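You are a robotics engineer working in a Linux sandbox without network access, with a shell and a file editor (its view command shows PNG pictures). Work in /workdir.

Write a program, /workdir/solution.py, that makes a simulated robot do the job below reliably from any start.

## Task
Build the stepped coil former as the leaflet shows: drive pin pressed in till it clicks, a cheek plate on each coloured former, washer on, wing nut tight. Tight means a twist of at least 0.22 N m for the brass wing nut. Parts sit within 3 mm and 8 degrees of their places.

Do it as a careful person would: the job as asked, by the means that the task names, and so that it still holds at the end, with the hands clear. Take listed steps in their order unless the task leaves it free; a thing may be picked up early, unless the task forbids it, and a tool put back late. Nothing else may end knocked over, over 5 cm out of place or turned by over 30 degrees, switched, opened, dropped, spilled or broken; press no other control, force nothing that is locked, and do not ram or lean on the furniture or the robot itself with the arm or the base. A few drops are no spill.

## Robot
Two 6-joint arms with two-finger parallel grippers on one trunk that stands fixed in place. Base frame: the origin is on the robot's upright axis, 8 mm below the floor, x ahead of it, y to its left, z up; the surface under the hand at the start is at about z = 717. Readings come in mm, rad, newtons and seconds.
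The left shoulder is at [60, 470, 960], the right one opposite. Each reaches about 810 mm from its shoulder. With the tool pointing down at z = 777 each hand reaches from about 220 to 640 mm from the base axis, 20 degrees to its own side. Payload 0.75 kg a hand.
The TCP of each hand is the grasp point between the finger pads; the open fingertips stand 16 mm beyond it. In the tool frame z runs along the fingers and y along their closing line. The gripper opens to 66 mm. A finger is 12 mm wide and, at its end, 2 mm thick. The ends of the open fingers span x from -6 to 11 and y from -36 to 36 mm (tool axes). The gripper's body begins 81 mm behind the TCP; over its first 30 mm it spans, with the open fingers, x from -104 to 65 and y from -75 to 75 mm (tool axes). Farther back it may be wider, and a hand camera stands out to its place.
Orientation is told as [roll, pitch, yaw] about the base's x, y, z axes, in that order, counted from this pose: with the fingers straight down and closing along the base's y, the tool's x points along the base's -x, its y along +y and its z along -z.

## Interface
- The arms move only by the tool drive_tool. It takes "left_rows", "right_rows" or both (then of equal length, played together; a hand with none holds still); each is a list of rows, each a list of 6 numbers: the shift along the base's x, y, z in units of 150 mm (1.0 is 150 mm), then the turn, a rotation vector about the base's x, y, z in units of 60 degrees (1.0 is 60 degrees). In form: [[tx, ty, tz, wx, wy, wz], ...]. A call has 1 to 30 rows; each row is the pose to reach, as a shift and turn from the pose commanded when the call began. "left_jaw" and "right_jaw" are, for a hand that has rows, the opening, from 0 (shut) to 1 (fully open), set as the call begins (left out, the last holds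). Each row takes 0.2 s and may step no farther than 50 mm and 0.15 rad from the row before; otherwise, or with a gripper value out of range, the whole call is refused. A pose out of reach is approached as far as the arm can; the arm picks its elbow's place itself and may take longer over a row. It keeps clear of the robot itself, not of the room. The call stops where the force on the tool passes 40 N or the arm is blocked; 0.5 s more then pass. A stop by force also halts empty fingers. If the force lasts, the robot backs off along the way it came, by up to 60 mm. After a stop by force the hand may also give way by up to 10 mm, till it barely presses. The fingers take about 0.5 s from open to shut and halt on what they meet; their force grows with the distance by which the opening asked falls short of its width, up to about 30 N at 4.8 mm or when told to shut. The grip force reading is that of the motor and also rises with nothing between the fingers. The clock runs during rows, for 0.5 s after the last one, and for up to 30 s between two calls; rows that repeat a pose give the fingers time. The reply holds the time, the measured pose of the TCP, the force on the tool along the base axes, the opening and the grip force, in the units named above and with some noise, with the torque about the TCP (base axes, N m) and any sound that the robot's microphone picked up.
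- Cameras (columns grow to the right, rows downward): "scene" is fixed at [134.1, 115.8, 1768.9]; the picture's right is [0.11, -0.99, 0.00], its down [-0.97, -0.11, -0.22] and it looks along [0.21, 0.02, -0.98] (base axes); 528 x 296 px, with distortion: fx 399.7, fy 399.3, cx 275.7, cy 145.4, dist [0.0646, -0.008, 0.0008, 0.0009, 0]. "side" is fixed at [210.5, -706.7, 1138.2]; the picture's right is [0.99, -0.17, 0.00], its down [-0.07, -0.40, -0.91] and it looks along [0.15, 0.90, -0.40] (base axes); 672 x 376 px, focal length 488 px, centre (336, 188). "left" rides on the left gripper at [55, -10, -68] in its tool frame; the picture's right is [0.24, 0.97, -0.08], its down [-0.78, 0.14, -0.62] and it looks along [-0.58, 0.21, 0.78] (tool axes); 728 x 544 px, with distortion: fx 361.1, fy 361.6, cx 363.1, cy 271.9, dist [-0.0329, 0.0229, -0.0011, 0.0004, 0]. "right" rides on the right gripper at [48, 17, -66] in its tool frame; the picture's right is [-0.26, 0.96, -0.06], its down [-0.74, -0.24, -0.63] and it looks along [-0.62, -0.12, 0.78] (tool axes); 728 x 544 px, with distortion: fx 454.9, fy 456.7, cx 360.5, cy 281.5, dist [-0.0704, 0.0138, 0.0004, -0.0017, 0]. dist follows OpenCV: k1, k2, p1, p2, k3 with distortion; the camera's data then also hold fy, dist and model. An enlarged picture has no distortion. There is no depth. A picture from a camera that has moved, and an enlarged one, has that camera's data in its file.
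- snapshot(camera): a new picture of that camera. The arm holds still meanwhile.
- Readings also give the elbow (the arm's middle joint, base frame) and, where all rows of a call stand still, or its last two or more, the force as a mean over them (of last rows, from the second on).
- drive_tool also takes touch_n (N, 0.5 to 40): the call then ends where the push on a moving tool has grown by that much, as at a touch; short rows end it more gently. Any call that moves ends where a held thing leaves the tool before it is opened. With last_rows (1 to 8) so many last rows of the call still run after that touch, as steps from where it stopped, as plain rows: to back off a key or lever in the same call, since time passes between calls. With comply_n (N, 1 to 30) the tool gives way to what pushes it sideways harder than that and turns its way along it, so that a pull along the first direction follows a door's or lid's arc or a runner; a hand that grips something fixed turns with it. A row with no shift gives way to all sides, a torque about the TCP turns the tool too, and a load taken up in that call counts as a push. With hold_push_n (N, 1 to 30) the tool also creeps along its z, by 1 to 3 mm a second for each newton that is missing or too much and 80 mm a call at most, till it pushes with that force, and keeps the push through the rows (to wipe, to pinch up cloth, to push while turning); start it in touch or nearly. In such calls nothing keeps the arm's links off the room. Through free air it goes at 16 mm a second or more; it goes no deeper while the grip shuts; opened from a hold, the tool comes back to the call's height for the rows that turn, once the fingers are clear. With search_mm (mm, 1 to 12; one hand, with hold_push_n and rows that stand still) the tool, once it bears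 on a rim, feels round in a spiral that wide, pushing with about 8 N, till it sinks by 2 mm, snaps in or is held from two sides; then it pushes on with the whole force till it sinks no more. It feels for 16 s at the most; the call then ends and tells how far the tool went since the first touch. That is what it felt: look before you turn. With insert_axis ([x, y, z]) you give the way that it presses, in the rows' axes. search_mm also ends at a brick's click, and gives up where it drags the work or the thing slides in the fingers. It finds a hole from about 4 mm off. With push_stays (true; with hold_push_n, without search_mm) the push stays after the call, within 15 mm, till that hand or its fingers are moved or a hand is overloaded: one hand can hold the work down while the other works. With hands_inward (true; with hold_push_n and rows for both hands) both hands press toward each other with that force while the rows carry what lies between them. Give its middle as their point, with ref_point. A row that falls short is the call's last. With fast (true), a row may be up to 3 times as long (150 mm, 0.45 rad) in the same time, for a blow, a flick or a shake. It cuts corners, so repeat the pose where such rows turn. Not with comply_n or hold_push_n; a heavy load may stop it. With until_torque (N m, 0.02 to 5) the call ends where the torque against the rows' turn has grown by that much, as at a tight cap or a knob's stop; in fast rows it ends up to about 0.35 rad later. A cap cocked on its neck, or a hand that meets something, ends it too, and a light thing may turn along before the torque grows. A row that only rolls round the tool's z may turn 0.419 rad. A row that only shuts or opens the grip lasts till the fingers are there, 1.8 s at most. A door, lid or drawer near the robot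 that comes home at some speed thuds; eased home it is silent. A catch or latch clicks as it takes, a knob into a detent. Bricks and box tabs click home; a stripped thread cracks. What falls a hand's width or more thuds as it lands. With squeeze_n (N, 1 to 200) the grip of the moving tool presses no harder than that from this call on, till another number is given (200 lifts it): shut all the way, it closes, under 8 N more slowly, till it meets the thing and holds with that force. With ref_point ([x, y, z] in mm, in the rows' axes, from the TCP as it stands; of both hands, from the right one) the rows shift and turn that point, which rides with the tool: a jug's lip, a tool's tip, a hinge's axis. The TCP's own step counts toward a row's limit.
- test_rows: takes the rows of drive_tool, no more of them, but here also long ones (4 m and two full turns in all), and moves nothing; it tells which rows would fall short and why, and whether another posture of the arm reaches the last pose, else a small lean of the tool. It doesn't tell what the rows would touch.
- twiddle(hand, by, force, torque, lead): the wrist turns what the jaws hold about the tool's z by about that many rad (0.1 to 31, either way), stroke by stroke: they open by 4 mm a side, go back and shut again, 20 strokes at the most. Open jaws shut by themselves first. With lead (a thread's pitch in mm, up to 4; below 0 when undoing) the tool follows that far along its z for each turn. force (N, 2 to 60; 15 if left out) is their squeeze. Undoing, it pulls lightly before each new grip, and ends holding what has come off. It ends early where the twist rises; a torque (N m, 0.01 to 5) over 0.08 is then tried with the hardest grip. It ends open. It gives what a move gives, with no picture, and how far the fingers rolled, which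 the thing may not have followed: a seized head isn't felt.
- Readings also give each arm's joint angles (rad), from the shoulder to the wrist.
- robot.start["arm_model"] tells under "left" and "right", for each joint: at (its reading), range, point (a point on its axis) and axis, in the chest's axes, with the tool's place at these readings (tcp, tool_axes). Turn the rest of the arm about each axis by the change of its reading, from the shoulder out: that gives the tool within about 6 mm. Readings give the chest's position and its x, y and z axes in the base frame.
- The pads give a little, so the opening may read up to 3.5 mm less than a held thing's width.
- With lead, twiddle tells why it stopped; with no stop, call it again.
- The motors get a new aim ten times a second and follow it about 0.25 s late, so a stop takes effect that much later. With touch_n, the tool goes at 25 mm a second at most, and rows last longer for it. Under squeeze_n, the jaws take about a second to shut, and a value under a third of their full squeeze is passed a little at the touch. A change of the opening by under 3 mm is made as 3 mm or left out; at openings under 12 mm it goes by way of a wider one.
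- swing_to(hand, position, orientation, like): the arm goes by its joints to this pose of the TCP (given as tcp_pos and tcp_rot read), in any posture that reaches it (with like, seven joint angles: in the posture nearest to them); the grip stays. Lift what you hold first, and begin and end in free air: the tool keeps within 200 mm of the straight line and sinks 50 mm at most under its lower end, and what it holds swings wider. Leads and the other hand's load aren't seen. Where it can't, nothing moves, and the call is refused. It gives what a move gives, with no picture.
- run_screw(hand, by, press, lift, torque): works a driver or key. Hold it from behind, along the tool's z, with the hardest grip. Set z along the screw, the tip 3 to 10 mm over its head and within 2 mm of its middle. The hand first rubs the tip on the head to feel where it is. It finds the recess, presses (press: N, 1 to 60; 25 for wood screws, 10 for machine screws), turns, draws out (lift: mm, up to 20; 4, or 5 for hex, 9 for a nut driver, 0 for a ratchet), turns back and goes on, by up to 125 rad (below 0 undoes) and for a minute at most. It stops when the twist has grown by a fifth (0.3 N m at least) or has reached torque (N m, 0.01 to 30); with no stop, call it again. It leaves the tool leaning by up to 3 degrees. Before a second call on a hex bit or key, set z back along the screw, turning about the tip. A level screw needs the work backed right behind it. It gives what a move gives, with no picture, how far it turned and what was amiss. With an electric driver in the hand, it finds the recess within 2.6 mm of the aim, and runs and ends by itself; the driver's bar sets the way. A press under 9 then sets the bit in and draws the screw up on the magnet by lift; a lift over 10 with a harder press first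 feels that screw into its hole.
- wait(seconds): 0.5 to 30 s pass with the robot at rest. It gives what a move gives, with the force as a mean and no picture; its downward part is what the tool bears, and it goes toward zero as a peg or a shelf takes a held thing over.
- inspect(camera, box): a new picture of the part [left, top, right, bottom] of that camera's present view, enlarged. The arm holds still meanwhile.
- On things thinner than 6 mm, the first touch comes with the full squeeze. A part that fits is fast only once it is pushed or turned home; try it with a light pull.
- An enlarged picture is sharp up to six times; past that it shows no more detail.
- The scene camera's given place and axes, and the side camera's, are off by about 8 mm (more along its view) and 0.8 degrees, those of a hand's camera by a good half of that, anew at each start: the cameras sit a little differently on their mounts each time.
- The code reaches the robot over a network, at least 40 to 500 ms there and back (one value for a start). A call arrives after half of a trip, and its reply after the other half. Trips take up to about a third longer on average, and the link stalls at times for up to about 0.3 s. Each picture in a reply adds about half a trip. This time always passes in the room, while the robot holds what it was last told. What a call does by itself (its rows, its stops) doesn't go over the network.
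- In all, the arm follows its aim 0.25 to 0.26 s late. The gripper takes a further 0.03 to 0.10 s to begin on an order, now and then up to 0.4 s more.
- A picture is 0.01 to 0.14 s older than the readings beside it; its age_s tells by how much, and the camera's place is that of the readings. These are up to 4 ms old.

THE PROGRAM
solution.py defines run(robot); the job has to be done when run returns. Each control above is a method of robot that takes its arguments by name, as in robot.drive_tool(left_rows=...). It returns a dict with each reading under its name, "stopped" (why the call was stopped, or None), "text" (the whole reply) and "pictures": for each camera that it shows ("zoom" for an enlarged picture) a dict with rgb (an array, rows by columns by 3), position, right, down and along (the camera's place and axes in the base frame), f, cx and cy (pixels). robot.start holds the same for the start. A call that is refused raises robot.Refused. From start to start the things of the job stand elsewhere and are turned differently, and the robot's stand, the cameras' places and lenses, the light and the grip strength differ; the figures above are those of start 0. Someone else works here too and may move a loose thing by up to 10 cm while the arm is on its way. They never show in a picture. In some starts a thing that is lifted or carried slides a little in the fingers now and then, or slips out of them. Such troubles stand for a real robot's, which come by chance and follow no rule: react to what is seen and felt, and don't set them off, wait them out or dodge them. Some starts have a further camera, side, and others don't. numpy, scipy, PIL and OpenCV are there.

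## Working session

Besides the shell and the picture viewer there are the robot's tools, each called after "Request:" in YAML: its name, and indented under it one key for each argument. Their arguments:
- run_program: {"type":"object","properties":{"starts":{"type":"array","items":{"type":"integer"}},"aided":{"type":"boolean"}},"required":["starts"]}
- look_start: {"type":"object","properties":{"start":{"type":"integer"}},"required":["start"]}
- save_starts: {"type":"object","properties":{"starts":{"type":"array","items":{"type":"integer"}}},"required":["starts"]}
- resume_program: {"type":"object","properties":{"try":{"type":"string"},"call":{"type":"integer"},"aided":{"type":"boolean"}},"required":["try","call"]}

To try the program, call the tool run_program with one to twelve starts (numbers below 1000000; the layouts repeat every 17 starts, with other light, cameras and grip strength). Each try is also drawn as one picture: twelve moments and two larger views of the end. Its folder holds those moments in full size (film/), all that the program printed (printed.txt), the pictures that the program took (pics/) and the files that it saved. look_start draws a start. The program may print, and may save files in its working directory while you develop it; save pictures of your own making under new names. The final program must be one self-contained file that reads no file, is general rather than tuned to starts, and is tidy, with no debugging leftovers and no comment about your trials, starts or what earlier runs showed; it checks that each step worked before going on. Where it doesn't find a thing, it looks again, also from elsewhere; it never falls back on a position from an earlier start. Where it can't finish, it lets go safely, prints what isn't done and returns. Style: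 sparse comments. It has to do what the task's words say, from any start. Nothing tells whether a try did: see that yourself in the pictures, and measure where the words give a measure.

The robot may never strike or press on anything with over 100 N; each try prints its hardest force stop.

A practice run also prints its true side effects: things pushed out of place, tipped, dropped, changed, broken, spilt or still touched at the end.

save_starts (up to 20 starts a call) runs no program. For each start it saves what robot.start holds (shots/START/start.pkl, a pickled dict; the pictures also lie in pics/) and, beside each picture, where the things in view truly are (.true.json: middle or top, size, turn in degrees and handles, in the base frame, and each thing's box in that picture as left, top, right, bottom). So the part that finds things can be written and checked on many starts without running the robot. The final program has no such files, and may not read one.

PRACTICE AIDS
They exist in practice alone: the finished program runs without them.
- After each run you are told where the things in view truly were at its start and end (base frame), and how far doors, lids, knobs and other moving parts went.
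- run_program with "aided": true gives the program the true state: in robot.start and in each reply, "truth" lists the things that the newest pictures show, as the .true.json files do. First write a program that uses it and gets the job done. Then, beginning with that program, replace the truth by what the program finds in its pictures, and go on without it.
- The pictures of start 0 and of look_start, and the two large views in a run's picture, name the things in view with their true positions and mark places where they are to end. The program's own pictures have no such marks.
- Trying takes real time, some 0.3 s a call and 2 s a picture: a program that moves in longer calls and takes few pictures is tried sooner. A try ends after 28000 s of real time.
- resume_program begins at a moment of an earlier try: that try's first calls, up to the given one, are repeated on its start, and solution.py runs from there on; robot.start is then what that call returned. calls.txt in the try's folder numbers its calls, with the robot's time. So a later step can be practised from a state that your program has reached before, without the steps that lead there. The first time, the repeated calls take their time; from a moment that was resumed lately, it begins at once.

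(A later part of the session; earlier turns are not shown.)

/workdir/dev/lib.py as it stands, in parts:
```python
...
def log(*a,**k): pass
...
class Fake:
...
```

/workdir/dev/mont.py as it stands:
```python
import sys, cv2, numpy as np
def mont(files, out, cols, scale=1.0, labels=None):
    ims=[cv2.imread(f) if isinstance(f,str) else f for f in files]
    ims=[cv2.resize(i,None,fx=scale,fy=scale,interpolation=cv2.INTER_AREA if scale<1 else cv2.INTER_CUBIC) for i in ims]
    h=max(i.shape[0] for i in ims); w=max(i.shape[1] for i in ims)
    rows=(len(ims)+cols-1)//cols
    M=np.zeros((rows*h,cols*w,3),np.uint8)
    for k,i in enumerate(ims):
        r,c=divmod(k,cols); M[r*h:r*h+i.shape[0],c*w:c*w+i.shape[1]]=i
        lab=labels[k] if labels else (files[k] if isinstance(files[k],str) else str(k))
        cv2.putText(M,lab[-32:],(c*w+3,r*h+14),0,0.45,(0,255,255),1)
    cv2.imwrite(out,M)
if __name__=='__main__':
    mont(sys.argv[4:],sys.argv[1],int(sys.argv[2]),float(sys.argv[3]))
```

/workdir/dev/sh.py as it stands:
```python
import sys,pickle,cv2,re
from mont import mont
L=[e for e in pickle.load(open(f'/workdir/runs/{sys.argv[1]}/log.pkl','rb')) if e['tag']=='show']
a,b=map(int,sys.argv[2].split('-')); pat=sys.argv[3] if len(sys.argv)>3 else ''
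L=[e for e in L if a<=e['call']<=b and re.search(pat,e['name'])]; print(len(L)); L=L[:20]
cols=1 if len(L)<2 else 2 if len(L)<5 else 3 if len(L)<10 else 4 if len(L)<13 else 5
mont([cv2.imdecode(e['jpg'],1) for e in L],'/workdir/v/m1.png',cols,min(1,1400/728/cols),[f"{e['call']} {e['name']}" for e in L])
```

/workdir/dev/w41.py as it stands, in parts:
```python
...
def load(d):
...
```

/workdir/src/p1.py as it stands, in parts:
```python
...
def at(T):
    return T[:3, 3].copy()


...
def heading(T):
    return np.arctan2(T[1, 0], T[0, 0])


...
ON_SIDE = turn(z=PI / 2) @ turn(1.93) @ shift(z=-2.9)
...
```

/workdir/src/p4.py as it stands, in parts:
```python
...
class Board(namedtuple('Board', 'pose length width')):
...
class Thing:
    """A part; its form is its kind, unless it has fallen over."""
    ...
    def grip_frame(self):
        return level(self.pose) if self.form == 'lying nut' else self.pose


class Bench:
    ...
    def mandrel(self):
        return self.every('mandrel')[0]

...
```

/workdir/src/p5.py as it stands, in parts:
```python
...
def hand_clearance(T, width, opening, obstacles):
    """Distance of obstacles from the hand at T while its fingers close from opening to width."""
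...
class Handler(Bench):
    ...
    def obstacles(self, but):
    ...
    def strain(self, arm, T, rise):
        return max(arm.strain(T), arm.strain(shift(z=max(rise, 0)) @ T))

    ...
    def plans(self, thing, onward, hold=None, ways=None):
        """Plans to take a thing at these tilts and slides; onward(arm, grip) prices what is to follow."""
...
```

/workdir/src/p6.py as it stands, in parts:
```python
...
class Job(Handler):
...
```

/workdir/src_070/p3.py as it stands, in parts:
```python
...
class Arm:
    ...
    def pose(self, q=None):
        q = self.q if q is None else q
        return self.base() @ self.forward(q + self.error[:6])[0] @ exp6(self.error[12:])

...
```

```bash
cd /workdir/dev && cat >> lib.py <<'EOF'
def stateat(run,call):
    L=pickle.load(open(f'/workdir/runs/{run}/log.pkl','rb'))
    st=pickle.loads([e for e in L if e['tag']=='state' and e['call']<=call][-1]['st']); j=Job(Fake(int(run.split('start')[1])%17)); j.__dict__.update(st['job'])
    j.things=[Thing(d['kind'],d['pose'],d.get('known',True)) for d in st['things']]
    for a,d in zip(j.arms,st['arms']): a.__dict__.update(d)
    j.make_way=lambda *a:None; j.boards=[Board(*b) for b in st.get('boards',[])]
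    S=[e for e in L if e['tag']=='show' and e['call']<=call and e['name'].startswith('spot')]
    j.mandrel.pose=[e for e in S if 'mandrel' in e['name']][-1]['poses'][0]
    t=[t for t in j.things if not t.known and t.kind==S[-1]['name'][5:]]
    t=t[0] if t else None
    if t: t.pose,t.known=S[-1]['poses'][0],True
    return j,t
EOF
cat > z4.py <<'EOF'
from lib import *
for run,call in (('074_start2',1361),('074_start12',1345)):
    j,nut=stateat(run,call); nut.form='lying nut'; print(run,at(nut.pose),heading(nut.pose),at(j.mandrel.pose))
    def tilts(plan):
        x,_,z=(inv(nut.grip_frame()@plan.spin@plan.grip)@nut.pose@ON_SIDE)[:3,2]; return np.arctan2(x,-z),np.clip(np.arctan2(x,-z),-.55,.72)
    for p in j.plans(nut,lambda *_:0)[::3]:
        T=nut.grip_frame()@p.spin@p.grip
        print('  ',p.arm.side,p.tilt,round(p.spin[0,0]),'cost',round(p.cost,2),'strain',round(p.arm.strain(T),2),'clear',round(hand_clearance(T,p.width,p.opening,j.obstacles(nut)),1),np.array(tilts(p)))
EOF
python3 z4.py; python3 sh.py 074_start12 1266-1345 'nut'
```

```text
074_start2 [437.85  68.43 714.74] -1.5347480139911738 [288.02  93.   735.51]
   left 0 1 cost 0.44 strain 0.02 clear 25.9 [-2.17 -0.55]
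   left 0 -1 cost 0.48 strain 0.13 clear 24.0 [2.17 0.72]
   left 0.25 -1 cost 1.57 strain 0.21 clear 16.4 [2.42 0.72]
   left -0.25 1 cost 1.49 strain 0.13 clear 16.6 [-2.42 -0.55]
   left 0.5 -1 cost 2.9 strain 0.55 clear 14.7 [2.67 0.72]
   left -0.5 1 cost 2.89 strain 0.53 clear 14.7 [-2.67 -0.55]
   left 0.66 -1 cost 5.75 strain 0.76 clear 15.2 [2.83 0.72]
   right 0.66 1 cost 7.35 strain 2.35 clear 55.0 [-1.51 -0.55]
074_start12 [352.18 -86.57 714.08] -0.008550624474819737 [339.64  -4.77 736.99]
   right 0 1 cost 15.7 strain 0.04 clear -27.1 [-2.2  -0.55]
   right 0 -1 cost 15.71 strain 0.12 clear -27.0 [2.2  0.72]
   right 0.25 1 cost 17.48 strain 0.09 clear -28.6 [-1.95 -0.55]
   right 0.25 -1 cost 18.17 strain 0.28 clear -29.6 [2.45 0.72]
   right -0.25 1 cost 16.36 strain 0.23 clear -26.0 [-2.45 -0.55]
   right -0.25 -1 cost 17.37 strain 0.2 clear -28.1 [1.95 0.72]
   right 0.5 1 cost 14.1 strain 0.45 clear -19.1 [-1.7  -0.55]
   right 0.5 -1 cost 18.16 strain 0.51 clear -27.1 [2.7  0.72]
   right -0.5 1 cost 18.94 strain 0.53 clear -28.6 [-2.7  -0.55]
   right -0.5 -1 cost 17.71 strain 0.28 clear -26.3 [1.7  0.72]
   right 0.66 -1 cost 18.24 strain 0.63 clear -21.7 [2.86 0.72]
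8
```

View /workdir/v/m1.png

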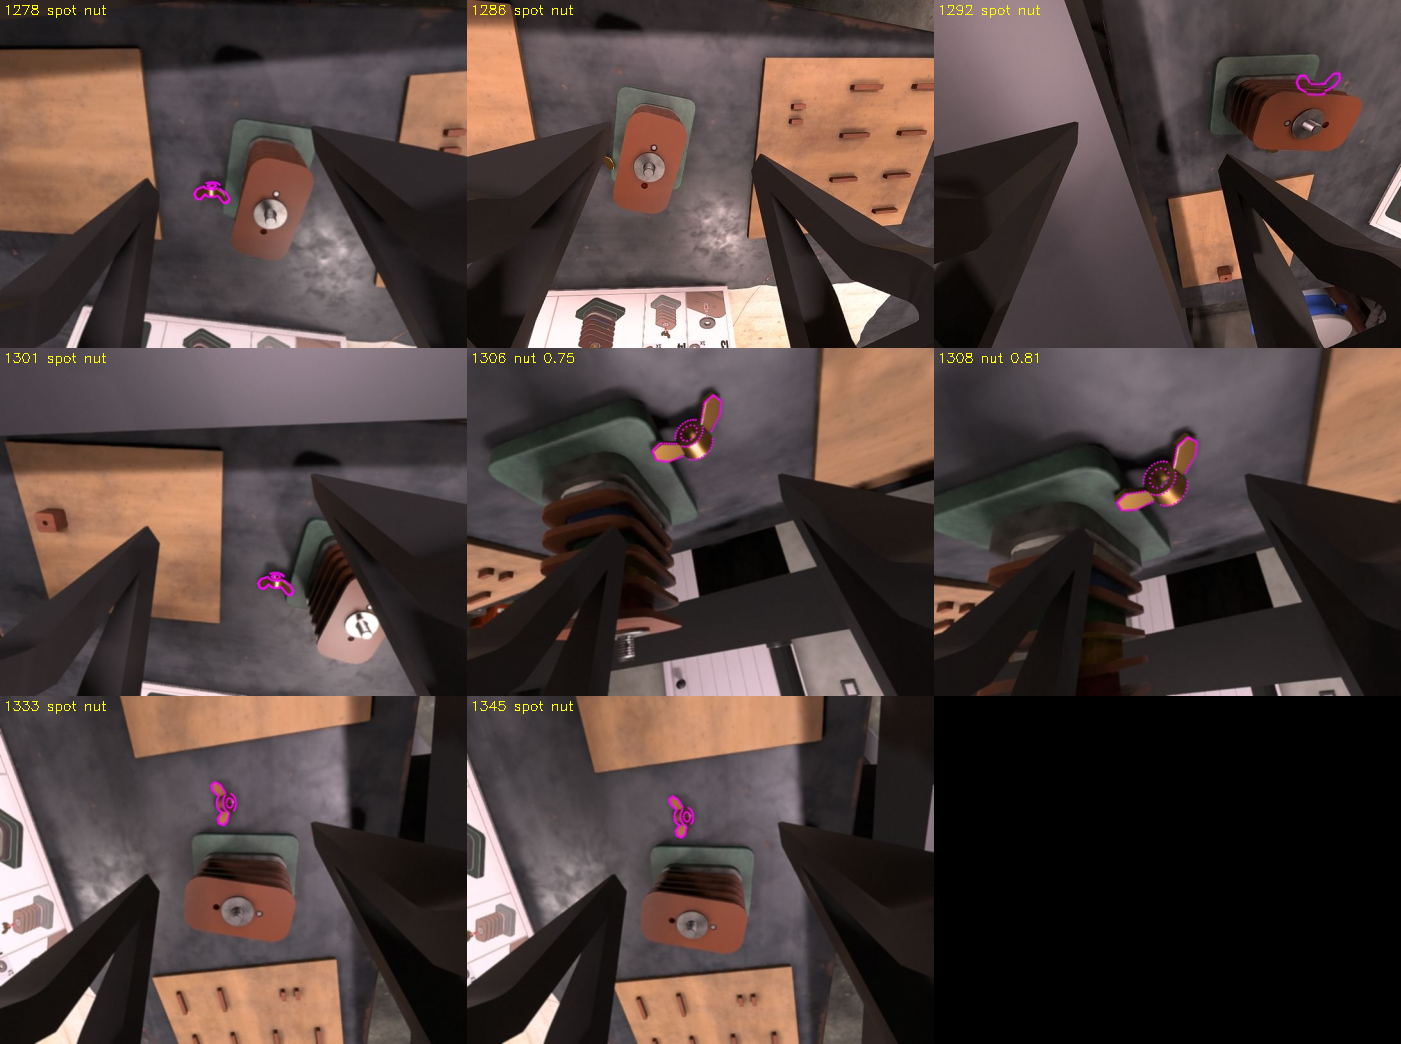

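```bash
cd /workdir/dev && cat > z5.py <<'EOF'
import pickle,sys,numpy as np
for run in sys.argv[1:]:
    L=pickle.load(open(f'/workdir/runs/{run}/log.pkl','rb')); last={}; print('==',run)
    for e in L:
        if e['tag']=='truth' and e['truth_']:
            for t in e['truth_']:
                if 'board' in t['name'] or 'mandrel' in t['name']:
                    c=np.array(t['centre'][:2]); n=t['name']
                    if n in last and np.linalg.norm(c-last[n][0])>2.5: print(n,'calls',last[n][1],e['call'],(c-last[n][0]).round())
                    last[n]=(c,e['call'])
EOF
python3 z5.py 074_start12 074_start9 074_start2 074_start14 074_start17 074_start5; awk '($1>=325 && $1<=378) || ($1>=803 && $1<=909)' ../runs/074_start12/notes.txt | grep -v settle | cut -c1-160
```

```text
== 074_start12
mandrel foot calls 69 85 [-49.  25.]
cheek board calls 367 369 [ 5. 15.]
cheek board calls 898 900 [ 7. 38.]
== 074_start9
cheek board calls 416 435 [ 3. -7.]
cheek board calls 803 821 [ 2. -7.]
== 074_start2
mandrel foot calls 53 76 [-142.  -42.]
cheek board calls 1141 1148 [-3. -6.]
== 074_start14
mandrel foot calls 53 69 [-47. -43.]
cheek board calls 1040 1056 [ 2. -6.]
== 074_start17
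mandrel foot calls 53 70 [-71.  -3.]
== 074_start5
mandrel foot calls 71 93 [-101.    1.]
mandrel foot calls 104 118 [-69.  -5.]
325 spot cheek [364.16  56.69 725.26] [0.98, 0.98, 0.98, 0.98, 0.98, 0.98]
325 FOUND cheek [364.16  56.69 725.26] 0.001 0.964
326 plan cheek 6.027 left tilt -0.25 66.0 0 10
327 plan cheek 5.956 left tilt 0.25 59.724 0 10
330 refresh cheek 0.836 1.0 [ 0.05  0.09  0.26 -0.01 -0.    0.22]
332 refresh cheek 0.754 1.0 [-0.07 -0.07 -0.21 -0.03  0.01 -0.03]
335 crowded [-0.43  0.52 -0.12] [-0.5 -0.1  1.9]
336 at grip [ 0.95 -1.5   6.53]
338 width 0.0 52.724
340 TROUBLE the fingers did not get the cheek plate
351 spot mandrel [340.05  -3.98 736.72] [0.86, 0.86, 0.86, 0.86, 0.86, 0.86]
351 FOUND mandrel [340.05  -3.98 736.72] 0.0 0.858
359 spot cheek [359.66  83.33 721.29] [0.97, 0.97, 0.97, 0.97, 0.97, 0.97]
359 FOUND cheek [359.66  83.33 721.29] 0.244 0.971
360 RAKE cheek left [359.66  83.33 721.29] 0.244 [10.35 38.64  0.  ] 0.202 [-0.9   0.    0.43]
363 refresh cheek 0.992 1.0 [ 0.13 -0.5  -0.62  1.56 -0.5   0.3 ]
366 in hole [ 0.34 -0.01 -0.29] [-5.4  4.6  2.7]
368 raked [-7.77 -7.49  0.11] [ 4.4 -8.1 -0.6]
378 spot cheek [298.   247.87 729.26] [1.0, 1.0, 1.0, 1.0, 1.0, 1.0]
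378 FOUND cheek [298.   247.87 729.26] 0.0 1.0
803 spot cheek [357.75 112.55 723.  ] [0.86, 0.6, 0.55, 0.55, 0.54, 0.52]
803 FOUND cheek [357.75 112.55 723.  ] 0.203 0.865
804 plan cheek 2.006 left tilt 0.25 62.724 0 10
807 refresh cheek 0.836 1.0 [ 0.01 -0.51  0.44  0.04 -0.12  0.01]
809 refresh cheek 0.824 1.0 [ 0.06 -0.    0.06  0.1   0.06 -0.03]
814 at grip [ 1.93 -4.01  6.46]
816 width 0.0 52.724
818 TROUBLE the fingers did not get the cheek plate
830 spot mandrel [339.4   -4.93 737.66] [0.8, 0.8, 0.8, 0.8, 0.79, 0.79]
830 FOUND mandrel [339.4   -4.93 737.66] 0.009 0.798
837 spot cheek [380.23  66.11 717.73] [1.0, 1.0, 1.0, 1.0, 1.0, 1.0]
837 FOUND cheek [380.23  66.11 717.73] 0.221 1.0
838 RAKE cheek left [380.23  66.11 717.73] 0.221 [ 0. 50.  0.] 1.141 [-0.64 -0.64  0.43]
841 refresh cheek 1.0 0.938 [-0.23  0.02  0.37 -0.59 -0.1  -0.04]
846 in hole [ 0.38 -0.95  1.03] [-4.1  4.2  2.4]
848 raked [ -2.61 -12.8    7.19] [ 3.3 -8.6  3. ]
858 spot cheek [376.45 103.26 727.26] [0.99, 0.99, 0.99, 0.99, 0.99, 0.99]
858 FOUND cheek [376.45 103.26 727.26] 0.249 0.99
859 plan cheek 5.403 left tilt 0.25 59.724 0 10
862 refresh cheek 0.992 0.953 [-0.23 -0.22  0.2  -0.89  0.26 -0.14]
864 refresh cheek 0.972 1.0 [ 0.06  0.1  -0.19 -0.21  0.04  0.  ]
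868 crowded [ 1.31 -2.2   3.  ] [-3.4  3.8  1.7]
869 at grip [ 0.2  -0.55  1.69]
870 width 51.7 52.724
874 DROP cheek [368.6   71.36 877.26] 81.686
874 CHECKPOINT drop t 2018.0 cpu 304.381
874 TROUBLE practice drop
882 spot mandrel [339.42  -4.74 737.51] [0.79, 0.79, 0.79, 0.79, 0.79, 0.79]
882 FOUND mandrel [339.42  -4.74 737.51] 0.008 0.792
889 spot cheek [355.57  70.07 720.63] [0.99, 0.99, 0.99, 0.99, 0.99, 0.99]
889 FOUND cheek [355.57  70.07 720.63] 0.353 0.987
890 RAKE cheek left [355.57  70.07 720.63] 0.353 [15.53 57.96  0.  ] 1.437 [-0.64 -0.64  0.43]
893 refresh cheek 0.983 0.922 [-0.06 -0.13  0.99  0.02  0.51 -0.02]
897 in hole [ 0.73 -1.25  0.45] [-1.6  1.2  2.5]
899 raked [-3.67 -4.17 -0.41] [ 3.2 -6.4 -1.5]
909 spot cheek [363.09 114.8  721.11] [1.0, 1.0, 1.0, 1.0, 1.0, 1.0]
909 FOUND cheek [363.09 114.8  721.11] 0.297 1.0
```

```bash
cd /workdir/dev && p() { awk -v a=$2 -v b=$3 '$1>=a && $1<=b' ../runs/074_start$1/notes.txt | grep -v -E "settle|mandrel" | cut -c1-140; echo; }; p 5 388 458; p 5 636 670; p 14 996 1049; p 9 410 424; p 9 777 810;  awk '$1>=1000 && $1<=1040' ../runs/074_start12/notes.txt | grep -v settle | cut -c1-140; awk '$1>=1000 && $1<=1162' ../runs/074_start9/notes.txt | grep -v settle | cut -c1-140; python3 - <<'EOF'
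import pickle,cv2
from mont import mont
ims=[];labs=[]
for s,cs in ((5,(392,643)),(14,(1002,)),(9,(783,416,1012)),(12,(1009,1017,1023))):
    L=[e for e in pickle.load(open(f'/workdir/runs/074_start{s}/log.pkl','rb')) if e['tag']=='show']
    for c in cs:
        e=min(L[::-1],key=lambda e:abs(e['call']-c)); ims.append(cv2.imdecode(e['jpg'],1)); labs.append(f"{s} {e['call']} {e['name']}")
mont(ims,'/workdir/v/m1.png',3,0.7,labs)
EOF
```

```text
388 spot blue [389.35 -70.1  715.83] [1.0, 1.0, 1.0, 1.0, 1.0, 1.0]
388 FOUND blue [389.35 -70.1  715.83] 0.001 0.997
389 plan blue 3.555 right tilt -0.25 50.553 0 10
392 refresh blue 0.528 0.862 [ 0.13  1.1   0.44 -0.02  0.01 -0.27]
392 TROUBLE the blue former is not where it was
406 spot blue [389.1  -70.06 715.47] [1.0, 1.0, 1.0, 1.0, 1.0, 1.0]
406 FOUND blue [389.1  -70.06 715.47] 0.001 1.0
407 plan blue 3.584 right tilt -0.25 50.553 0 10
410 refresh blue 0.505 0.861 [ 0.65  1.08  0.49 -0.02  0.01  0.35]
410 TROUBLE the blue former is not where it was
424 spot blue [389.16 -70.12 715.92] [1.0, 1.0, 1.0, 0.99, 0.99, 0.99]
424 FOUND blue [389.16 -70.12 715.92] 0.001 0.992
425 plan blue 3.516 right tilt -0.25 50.553 0 10
428 refresh blue 0.495 0.87 [ 0.35  1.21  0.42 -0.02  0.01 -0.03]
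428 TROUBLE the blue former is not where it was
442 spot blue [389.14 -69.73 718.01] [1.0, 1.0, 1.0, 0.97, 0.97, 0.96]
442 FOUND blue [389.14 -69.73 718.01] 0.124 1.0
443 plan blue 4.799 right tilt -0.25 54.553 0 10
446 refresh blue 1.0 0.87 [-0.05 -0.13 -0.34  0.52  0.23  0.08]
448 refresh blue 1.0 0.935 [-0.05 -0.16 -0.04  0.06 -0.09  0.01]
453 crowded [0.09 0.54 0.28] [-2.8 -4.6  2.3]
454 at grip [1.59 2.39 9.1 ]
456 width 0.0 40.553
458 TROUBLE the fingers did not get the blue former

636 spot green [377.18 -83.77 723.69] [1.0, 1.0, 1.0, 0.98, 0.98, 0.98]
636 FOUND green [377.18 -83.77 723.69] 0.0 0.983
637 plan green 1.662 right tilt -0.0 49.608 0 10
641 refresh green 0.686 0.905 [-0.32 -0.94 -0.35  0.02  0.01  0.65]
643 refresh green 0.531 0.914 [-0.02  0.05  0.86  0.03  0.01 -0.25]
643 TROUBLE the green former is not where it was
657 spot green [377.09 -84.48 727.34] [1.0, 1.0, 1.0, 0.95, 0.95, 0.95]
657 FOUND green [377.09 -84.48 727.34] 0.18 1.0
658 plan green 0.547 right tilt -0.0 49.608 0 10
661 refresh green 1.0 1.0 [-0.29  0.48 -0.46 -0.92 -0.52 -0.19]
663 refresh green 1.0 1.0 [-0.06 -0.07 -0.09 -0.02 -0.11  0.  ]
666 at grip [ 0.55 -0.42  2.77]
669 width 34.4 35.608

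996 spot cheek [341.38 257.75 711.17] [1.0, 1.0, 1.0, 1.0, 1.0, 1.0]
996 FOUND cheek [341.38 257.75 711.17] 0.001 0.974
997 plan cheek 0.858 left tilt -0.0 65.878 0 10
1000 refresh cheek 0.552 0.906 [-0.11 -0.14 -0.1   0.01 -0.02  0.04]
1002 refresh cheek 0.415 0.938 [ 0.02  0.03  0.04  0.02 -0.02  0.04]
1002 TROUBLE the cheek plate is not where it was
1016 spot cheek [341.26 257.9  710.83] [1.0, 1.0, 1.0, 1.0, 1.0, 1.0]
1016 FOUND cheek [341.26 257.9  710.83] 0.001 0.977
1017 plan cheek 0.862 left tilt -0.0 65.878 0 10
1020 refresh cheek 0.547 0.914 [ 0.1  -0.44  0.1   0.02 -0.01  0.12]
1020 TROUBLE the cheek plate is not where it was
1034 spot cheek [341.36 257.74 710.73] [0.99, 0.99, 0.99, 0.99, 0.99, 0.99]
1034 FOUND cheek [341.36 257.74 710.73] 0.001 0.969
1035 plan cheek 0.861 left tilt -0.0 65.878 0 10
1038 refresh cheek 0.573 0.914 [ 0.11 -0.32  0.37  0.02 -0.01  0.01]
1040 refresh cheek 0.619 0.93 [-0.19 -0.69  1.08  0.03 -0.01 -0.13]
1045 at grip [0.41 0.43 6.86]
1047 width 0.0 51.878
1049 TROUBLE the fingers did not get the cheek plate

410 spot cheek [457.29 291.59 712.58] [0.99, 0.99, 0.99, 0.99, 0.99, 0.99]
410 FOUND cheek [457.29 291.59 712.58] 0.001 0.974
411 plan cheek 0.412 left tilt -0.0 66.0 0 10
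414 refresh cheek 0.734 0.852 [-0.04 -0.42  1.68  0.02  0.    0.32]
416 refresh cheek 0.566 0.859 [ 0.22 -0.01 -0.89  0.03  0.04 -0.24]
420 at grip [-0.92 -0.44  6.56]
422 width 0.0 54.802
424 TROUBLE the fingers did not get the cheek plate

777 spot cheek [451.14 286.41 713.23] [0.99, 0.99, 0.99, 0.99, 0.99, 0.99]
777 FOUND cheek [451.14 286.41 713.23] 0.001 0.99
778 plan cheek 0.413 left tilt -0.0 66.0 0 10
781 refresh cheek 0.664 0.859 [-0.28 -0.03  1.33  0.02 -0.    0.38]
783 refresh cheek 0.532 0.875 [ 0.06 -0.21 -0.08  0.03 -0.   -0.49]
783 TROUBLE the cheek plate is not where it was
797 spot cheek [451.28 286.62 713.5 ] [0.99, 0.99, 0.99, 0.99, 0.99, 0.99]
797 FOUND cheek [451.28 286.62 713.5 ] 0.001 0.977
798 plan cheek 0.412 left tilt -0.0 66.0 0 10
801 refresh cheek 0.645 0.859 [-0.35 -0.27  1.24  0.02 -0.    0.72]
803 refresh cheek 0.552 0.867 [ 0.07 -0.16 -0.48  0.02 -0.02 -0.61]
806 at grip [-0.29 -1.18  5.54]
808 width 0.0 54.802
810 TROUBLE the fingers did not get the cheek plate

1000 at grip [2.   0.14 1.76]
1002 width 23.3 24.479
1004 held red 1.0 0.767 [ 0.71  0.16  0.42  0.16 -0.1   0.36] w 23.3
1009 held red 0.989 0.775 [ 0.04 -0.02 -0.05  0.21 -0.01 -0.01] w 23.3
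1009 refresh mandrel 0.533 0.721 [ 0.09  0.11  0.12  0.06 -0.05 -0.09]
1009 TROUBLE the mandrel is not where it was
1018 spot mandrel [339.95  -3.72 737.24] [0.76, 0.75, 0.75, 0.75, 0.75, 0.75]
1018 FOUND mandrel [339.95  -3.72 737.24] 0.001 0.755
1019 held red 0.989 0.775 [-0.11 -0.03  0.05  0.02  0.05 -0.18] w 23.3
1023 held red 0.989 0.775 [ 0.11 -0.02 -0.04  0.09 -0.03  0.02] w 23.3
1023 refresh mandrel 0.544 0.727 [ 0.04  0.22 -0.15  0.05 -0.06 -0.24]
1023 TROUBLE the mandrel is not where it was
1032 spot mandrel [339.9   -3.96 737.1 ] [0.73, 0.73, 0.72, 0.72, 0.72, 0.72]
1032 FOUND mandrel [339.9   -3.96 737.1 ] 0.005 0.733
1033 place 1.101 [245.   -48.   720.11] 2.094
1038 held red 0.989 0.775 [-0.02 -0.04  0.01 -0.12  0.   -0.14] w 23.3
1040 put [1.64 1.54 0.33] [-2.  -3.5  4.9] 23.3
1000 held cheek 0.972 0.803 [ 0.02  0.   -0.02  0.01  0.    0.02] w 53.6
1000 refresh mandrel 0.959 0.322 [ 0.63 -0.47  0.99 -0.06  0.09 -0.68]
1002 held cheek 0.962 0.803 [ 0.01  0.01  0.   -0.06  0.03 -0.01] w 53.6
1004 STOPPED stopped in row 2 (left hand): the held thing left the tool; the commanded pose is now the measured one
1004 TROUBLE the cheek plate slipped out of the fingers
1012 spot mandrel [433.07 142.28 748.64] [0.5, 0.47, 0.45, 0.44, 0.44, 0.44]
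1018 spot mandrel [432.95 142.34 733.23] [0.58, 0.58, 0.58, 0.57, 0.57, 0.46]
1025 spot mandrel [433.64 142.06 733.76] []
1032 spot mandrel [435.36 143.25 748.74] [0.47, 0.47, 0.36, 0.32, 0.3, 0.28]
1038 spot mandrel [432.81 142.65 733.9 ] [0.57, 0.51, 0.46, 0.46, 0.44, 0.44]
1046 spot mandrel [433.64 142.06 733.76] []
1053 spot mandrel [433.45 141.8  732.61] [0.55, 0.51, 0.51, 0.51, 0.51, 0.49]
1059 spot mandrel [433.64 142.06 733.76] []
1068 spot mandrel [433.64 142.06 733.76] []
1075 spot mandrel [433.64 142.06 733.76] []
1081 spot mandrel [433.64 142.06 733.76] []
1087 spot mandrel [433.64 142.06 733.76] []
1094 spot mandrel [433.64 142.06 733.76] []
1100 spot mandrel [433.64 142.06 733.76] []
1107 spot mandrel [433.64 142.06 733.76] []
1114 spot mandrel [433.64 142.06 733.76] []
1120 spot mandrel [433.64 142.06 733.76] []
1126 spot mandrel [433.64 142.06 733.76] []
1132 spot mandrel [433.64 142.06 733.76] []
1138 spot mandrel [433.64 142.06 733.76] []
1144 spot mandrel [433.64 142.06 733.76] []
1150 spot mandrel [433.64 142.06 733.76] []
1156 spot mandrel [433.64 142.06 733.76] []
1156 FOUND at last mandrel [432.95 142.34 733.23] 0.002 0.582
1162 spot cheek [433.4  142.07 811.17] [0.93, 0.93, 0.93, 0.93, 0.93, 0.93]
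1162 FOUND cheek [433.4  142.07 811.17] 0.0 0.932
1162 OK cheek
1162 CHECKPOINT cheek t 2729.3 cpu 506.341
```

View /workdir/v/m1.png

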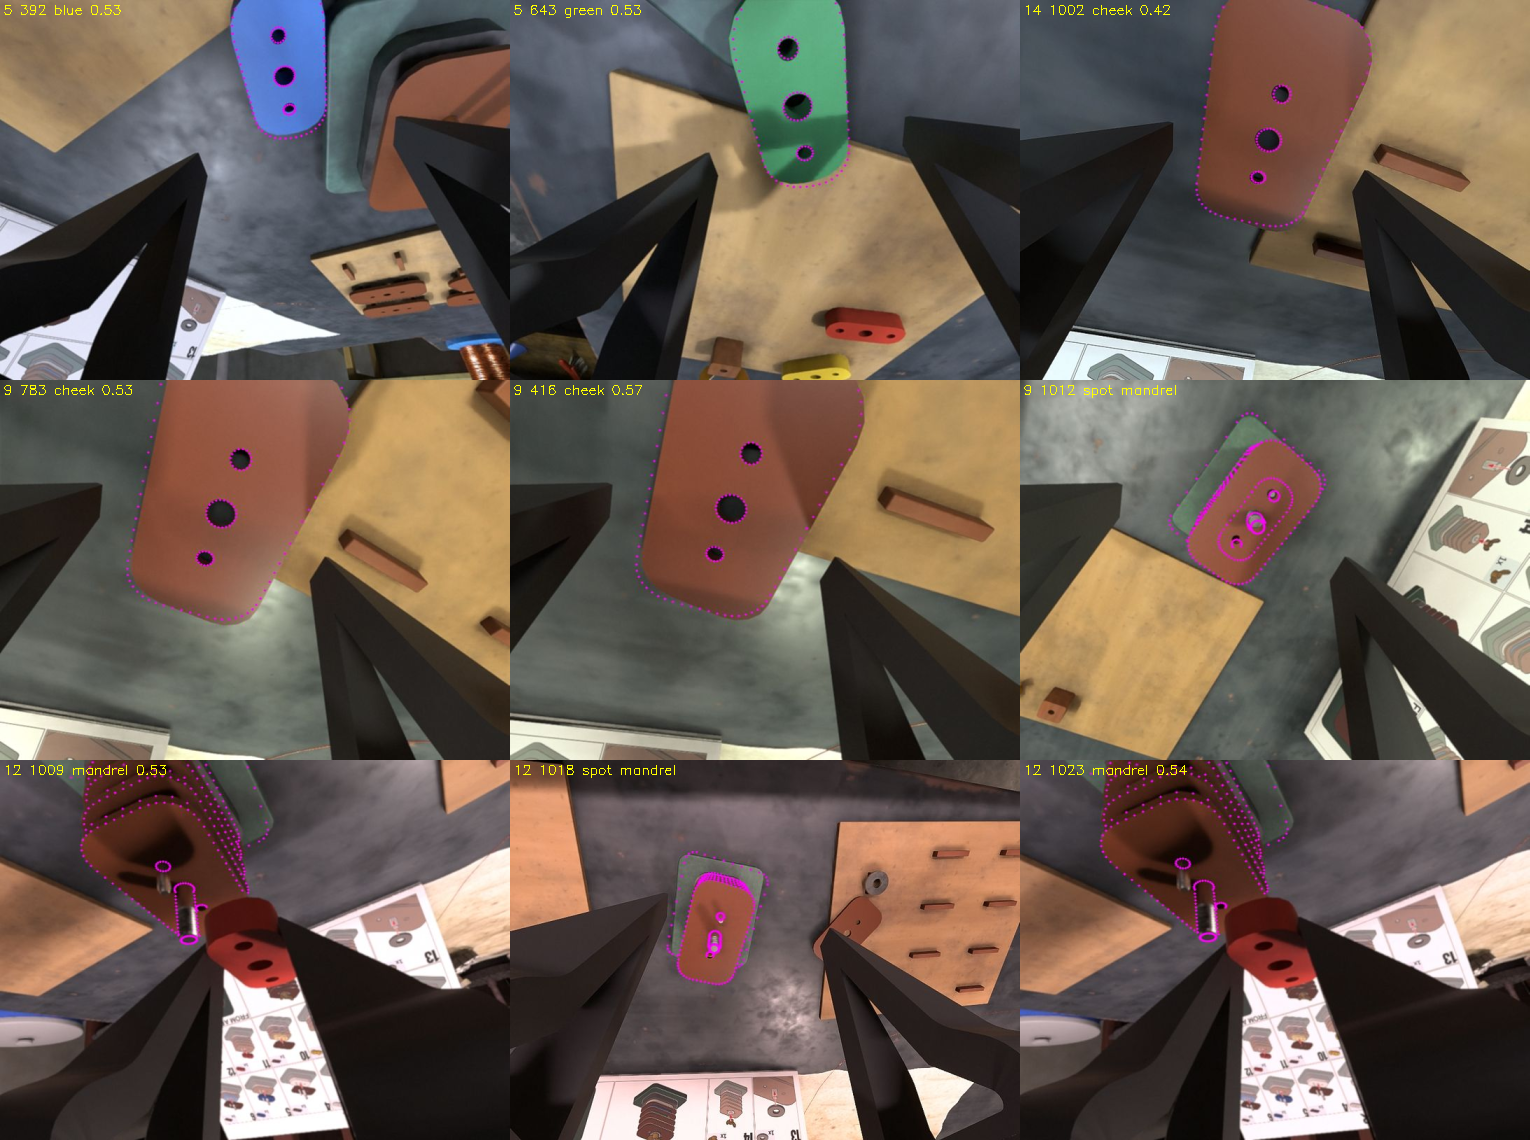

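```bash
cd /workdir && grep -h "refresh mandrel" runs/0[3-7]*/notes.txt | awk '{b=int($4*20)/20; c[b]++} END{for(k in c) print k, c[k]}' | sort -n; grep "refresh mandrel" runs/0[3-7]*/notes.txt | awk '$4<0.6' | cut -c1-130
```

```text
0.1 2
0.2 1
0.5 4
0.55 3
0.6 7
0.65 22
0.7 62
0.75 139
0.8 273
0.85 425
0.9 458
0.95 139
1 6
runs/031_start8/notes.txt:663 refresh mandrel 0.599 0.493 [ 0.19  0.31 -0.33  0.03 -0.02 -0.05]
runs/036_start52/notes.txt:1045 refresh mandrel 0.533 0.544 [-0.07 -0.09  0.38  0.02 -0.07 -0.11]
runs/036_start52/notes.txt:1062 refresh mandrel 0.547 0.549 [ 0.13  0.07  0.11  0.01 -0.05 -0.07]
runs/036_start52/notes.txt:1077 refresh mandrel 0.57 0.546 [-0.    0.05  0.11  0.04 -0.04 -0.11]
runs/045_start2/notes.txt:51 refresh mandrel 0.126 0.902 [ 0.87  0.44  0.17 -0.01  0.01  2.08]
runs/045_start33/notes.txt:52 refresh mandrel 0.146 0.836 [-0.67 -0.34  0.24  0.02  0.02 -1.13]
runs/059_start33/notes.txt:52 refresh mandrel 0.219 0.824 [-0.03 -0.8   0.12 -0.02  0.01  4.97]
runs/074_start12/notes.txt:1009 refresh mandrel 0.533 0.721 [ 0.09  0.11  0.12  0.06 -0.05 -0.09]
runs/074_start12/notes.txt:1023 refresh mandrel 0.544 0.727 [ 0.04  0.22 -0.15  0.05 -0.06 -0.24]
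runs/074_start12/notes.txt:1063 refresh mandrel 0.596 0.761 [ 0.21  0.07  0.09  0.04  0.09 -0.09]
```

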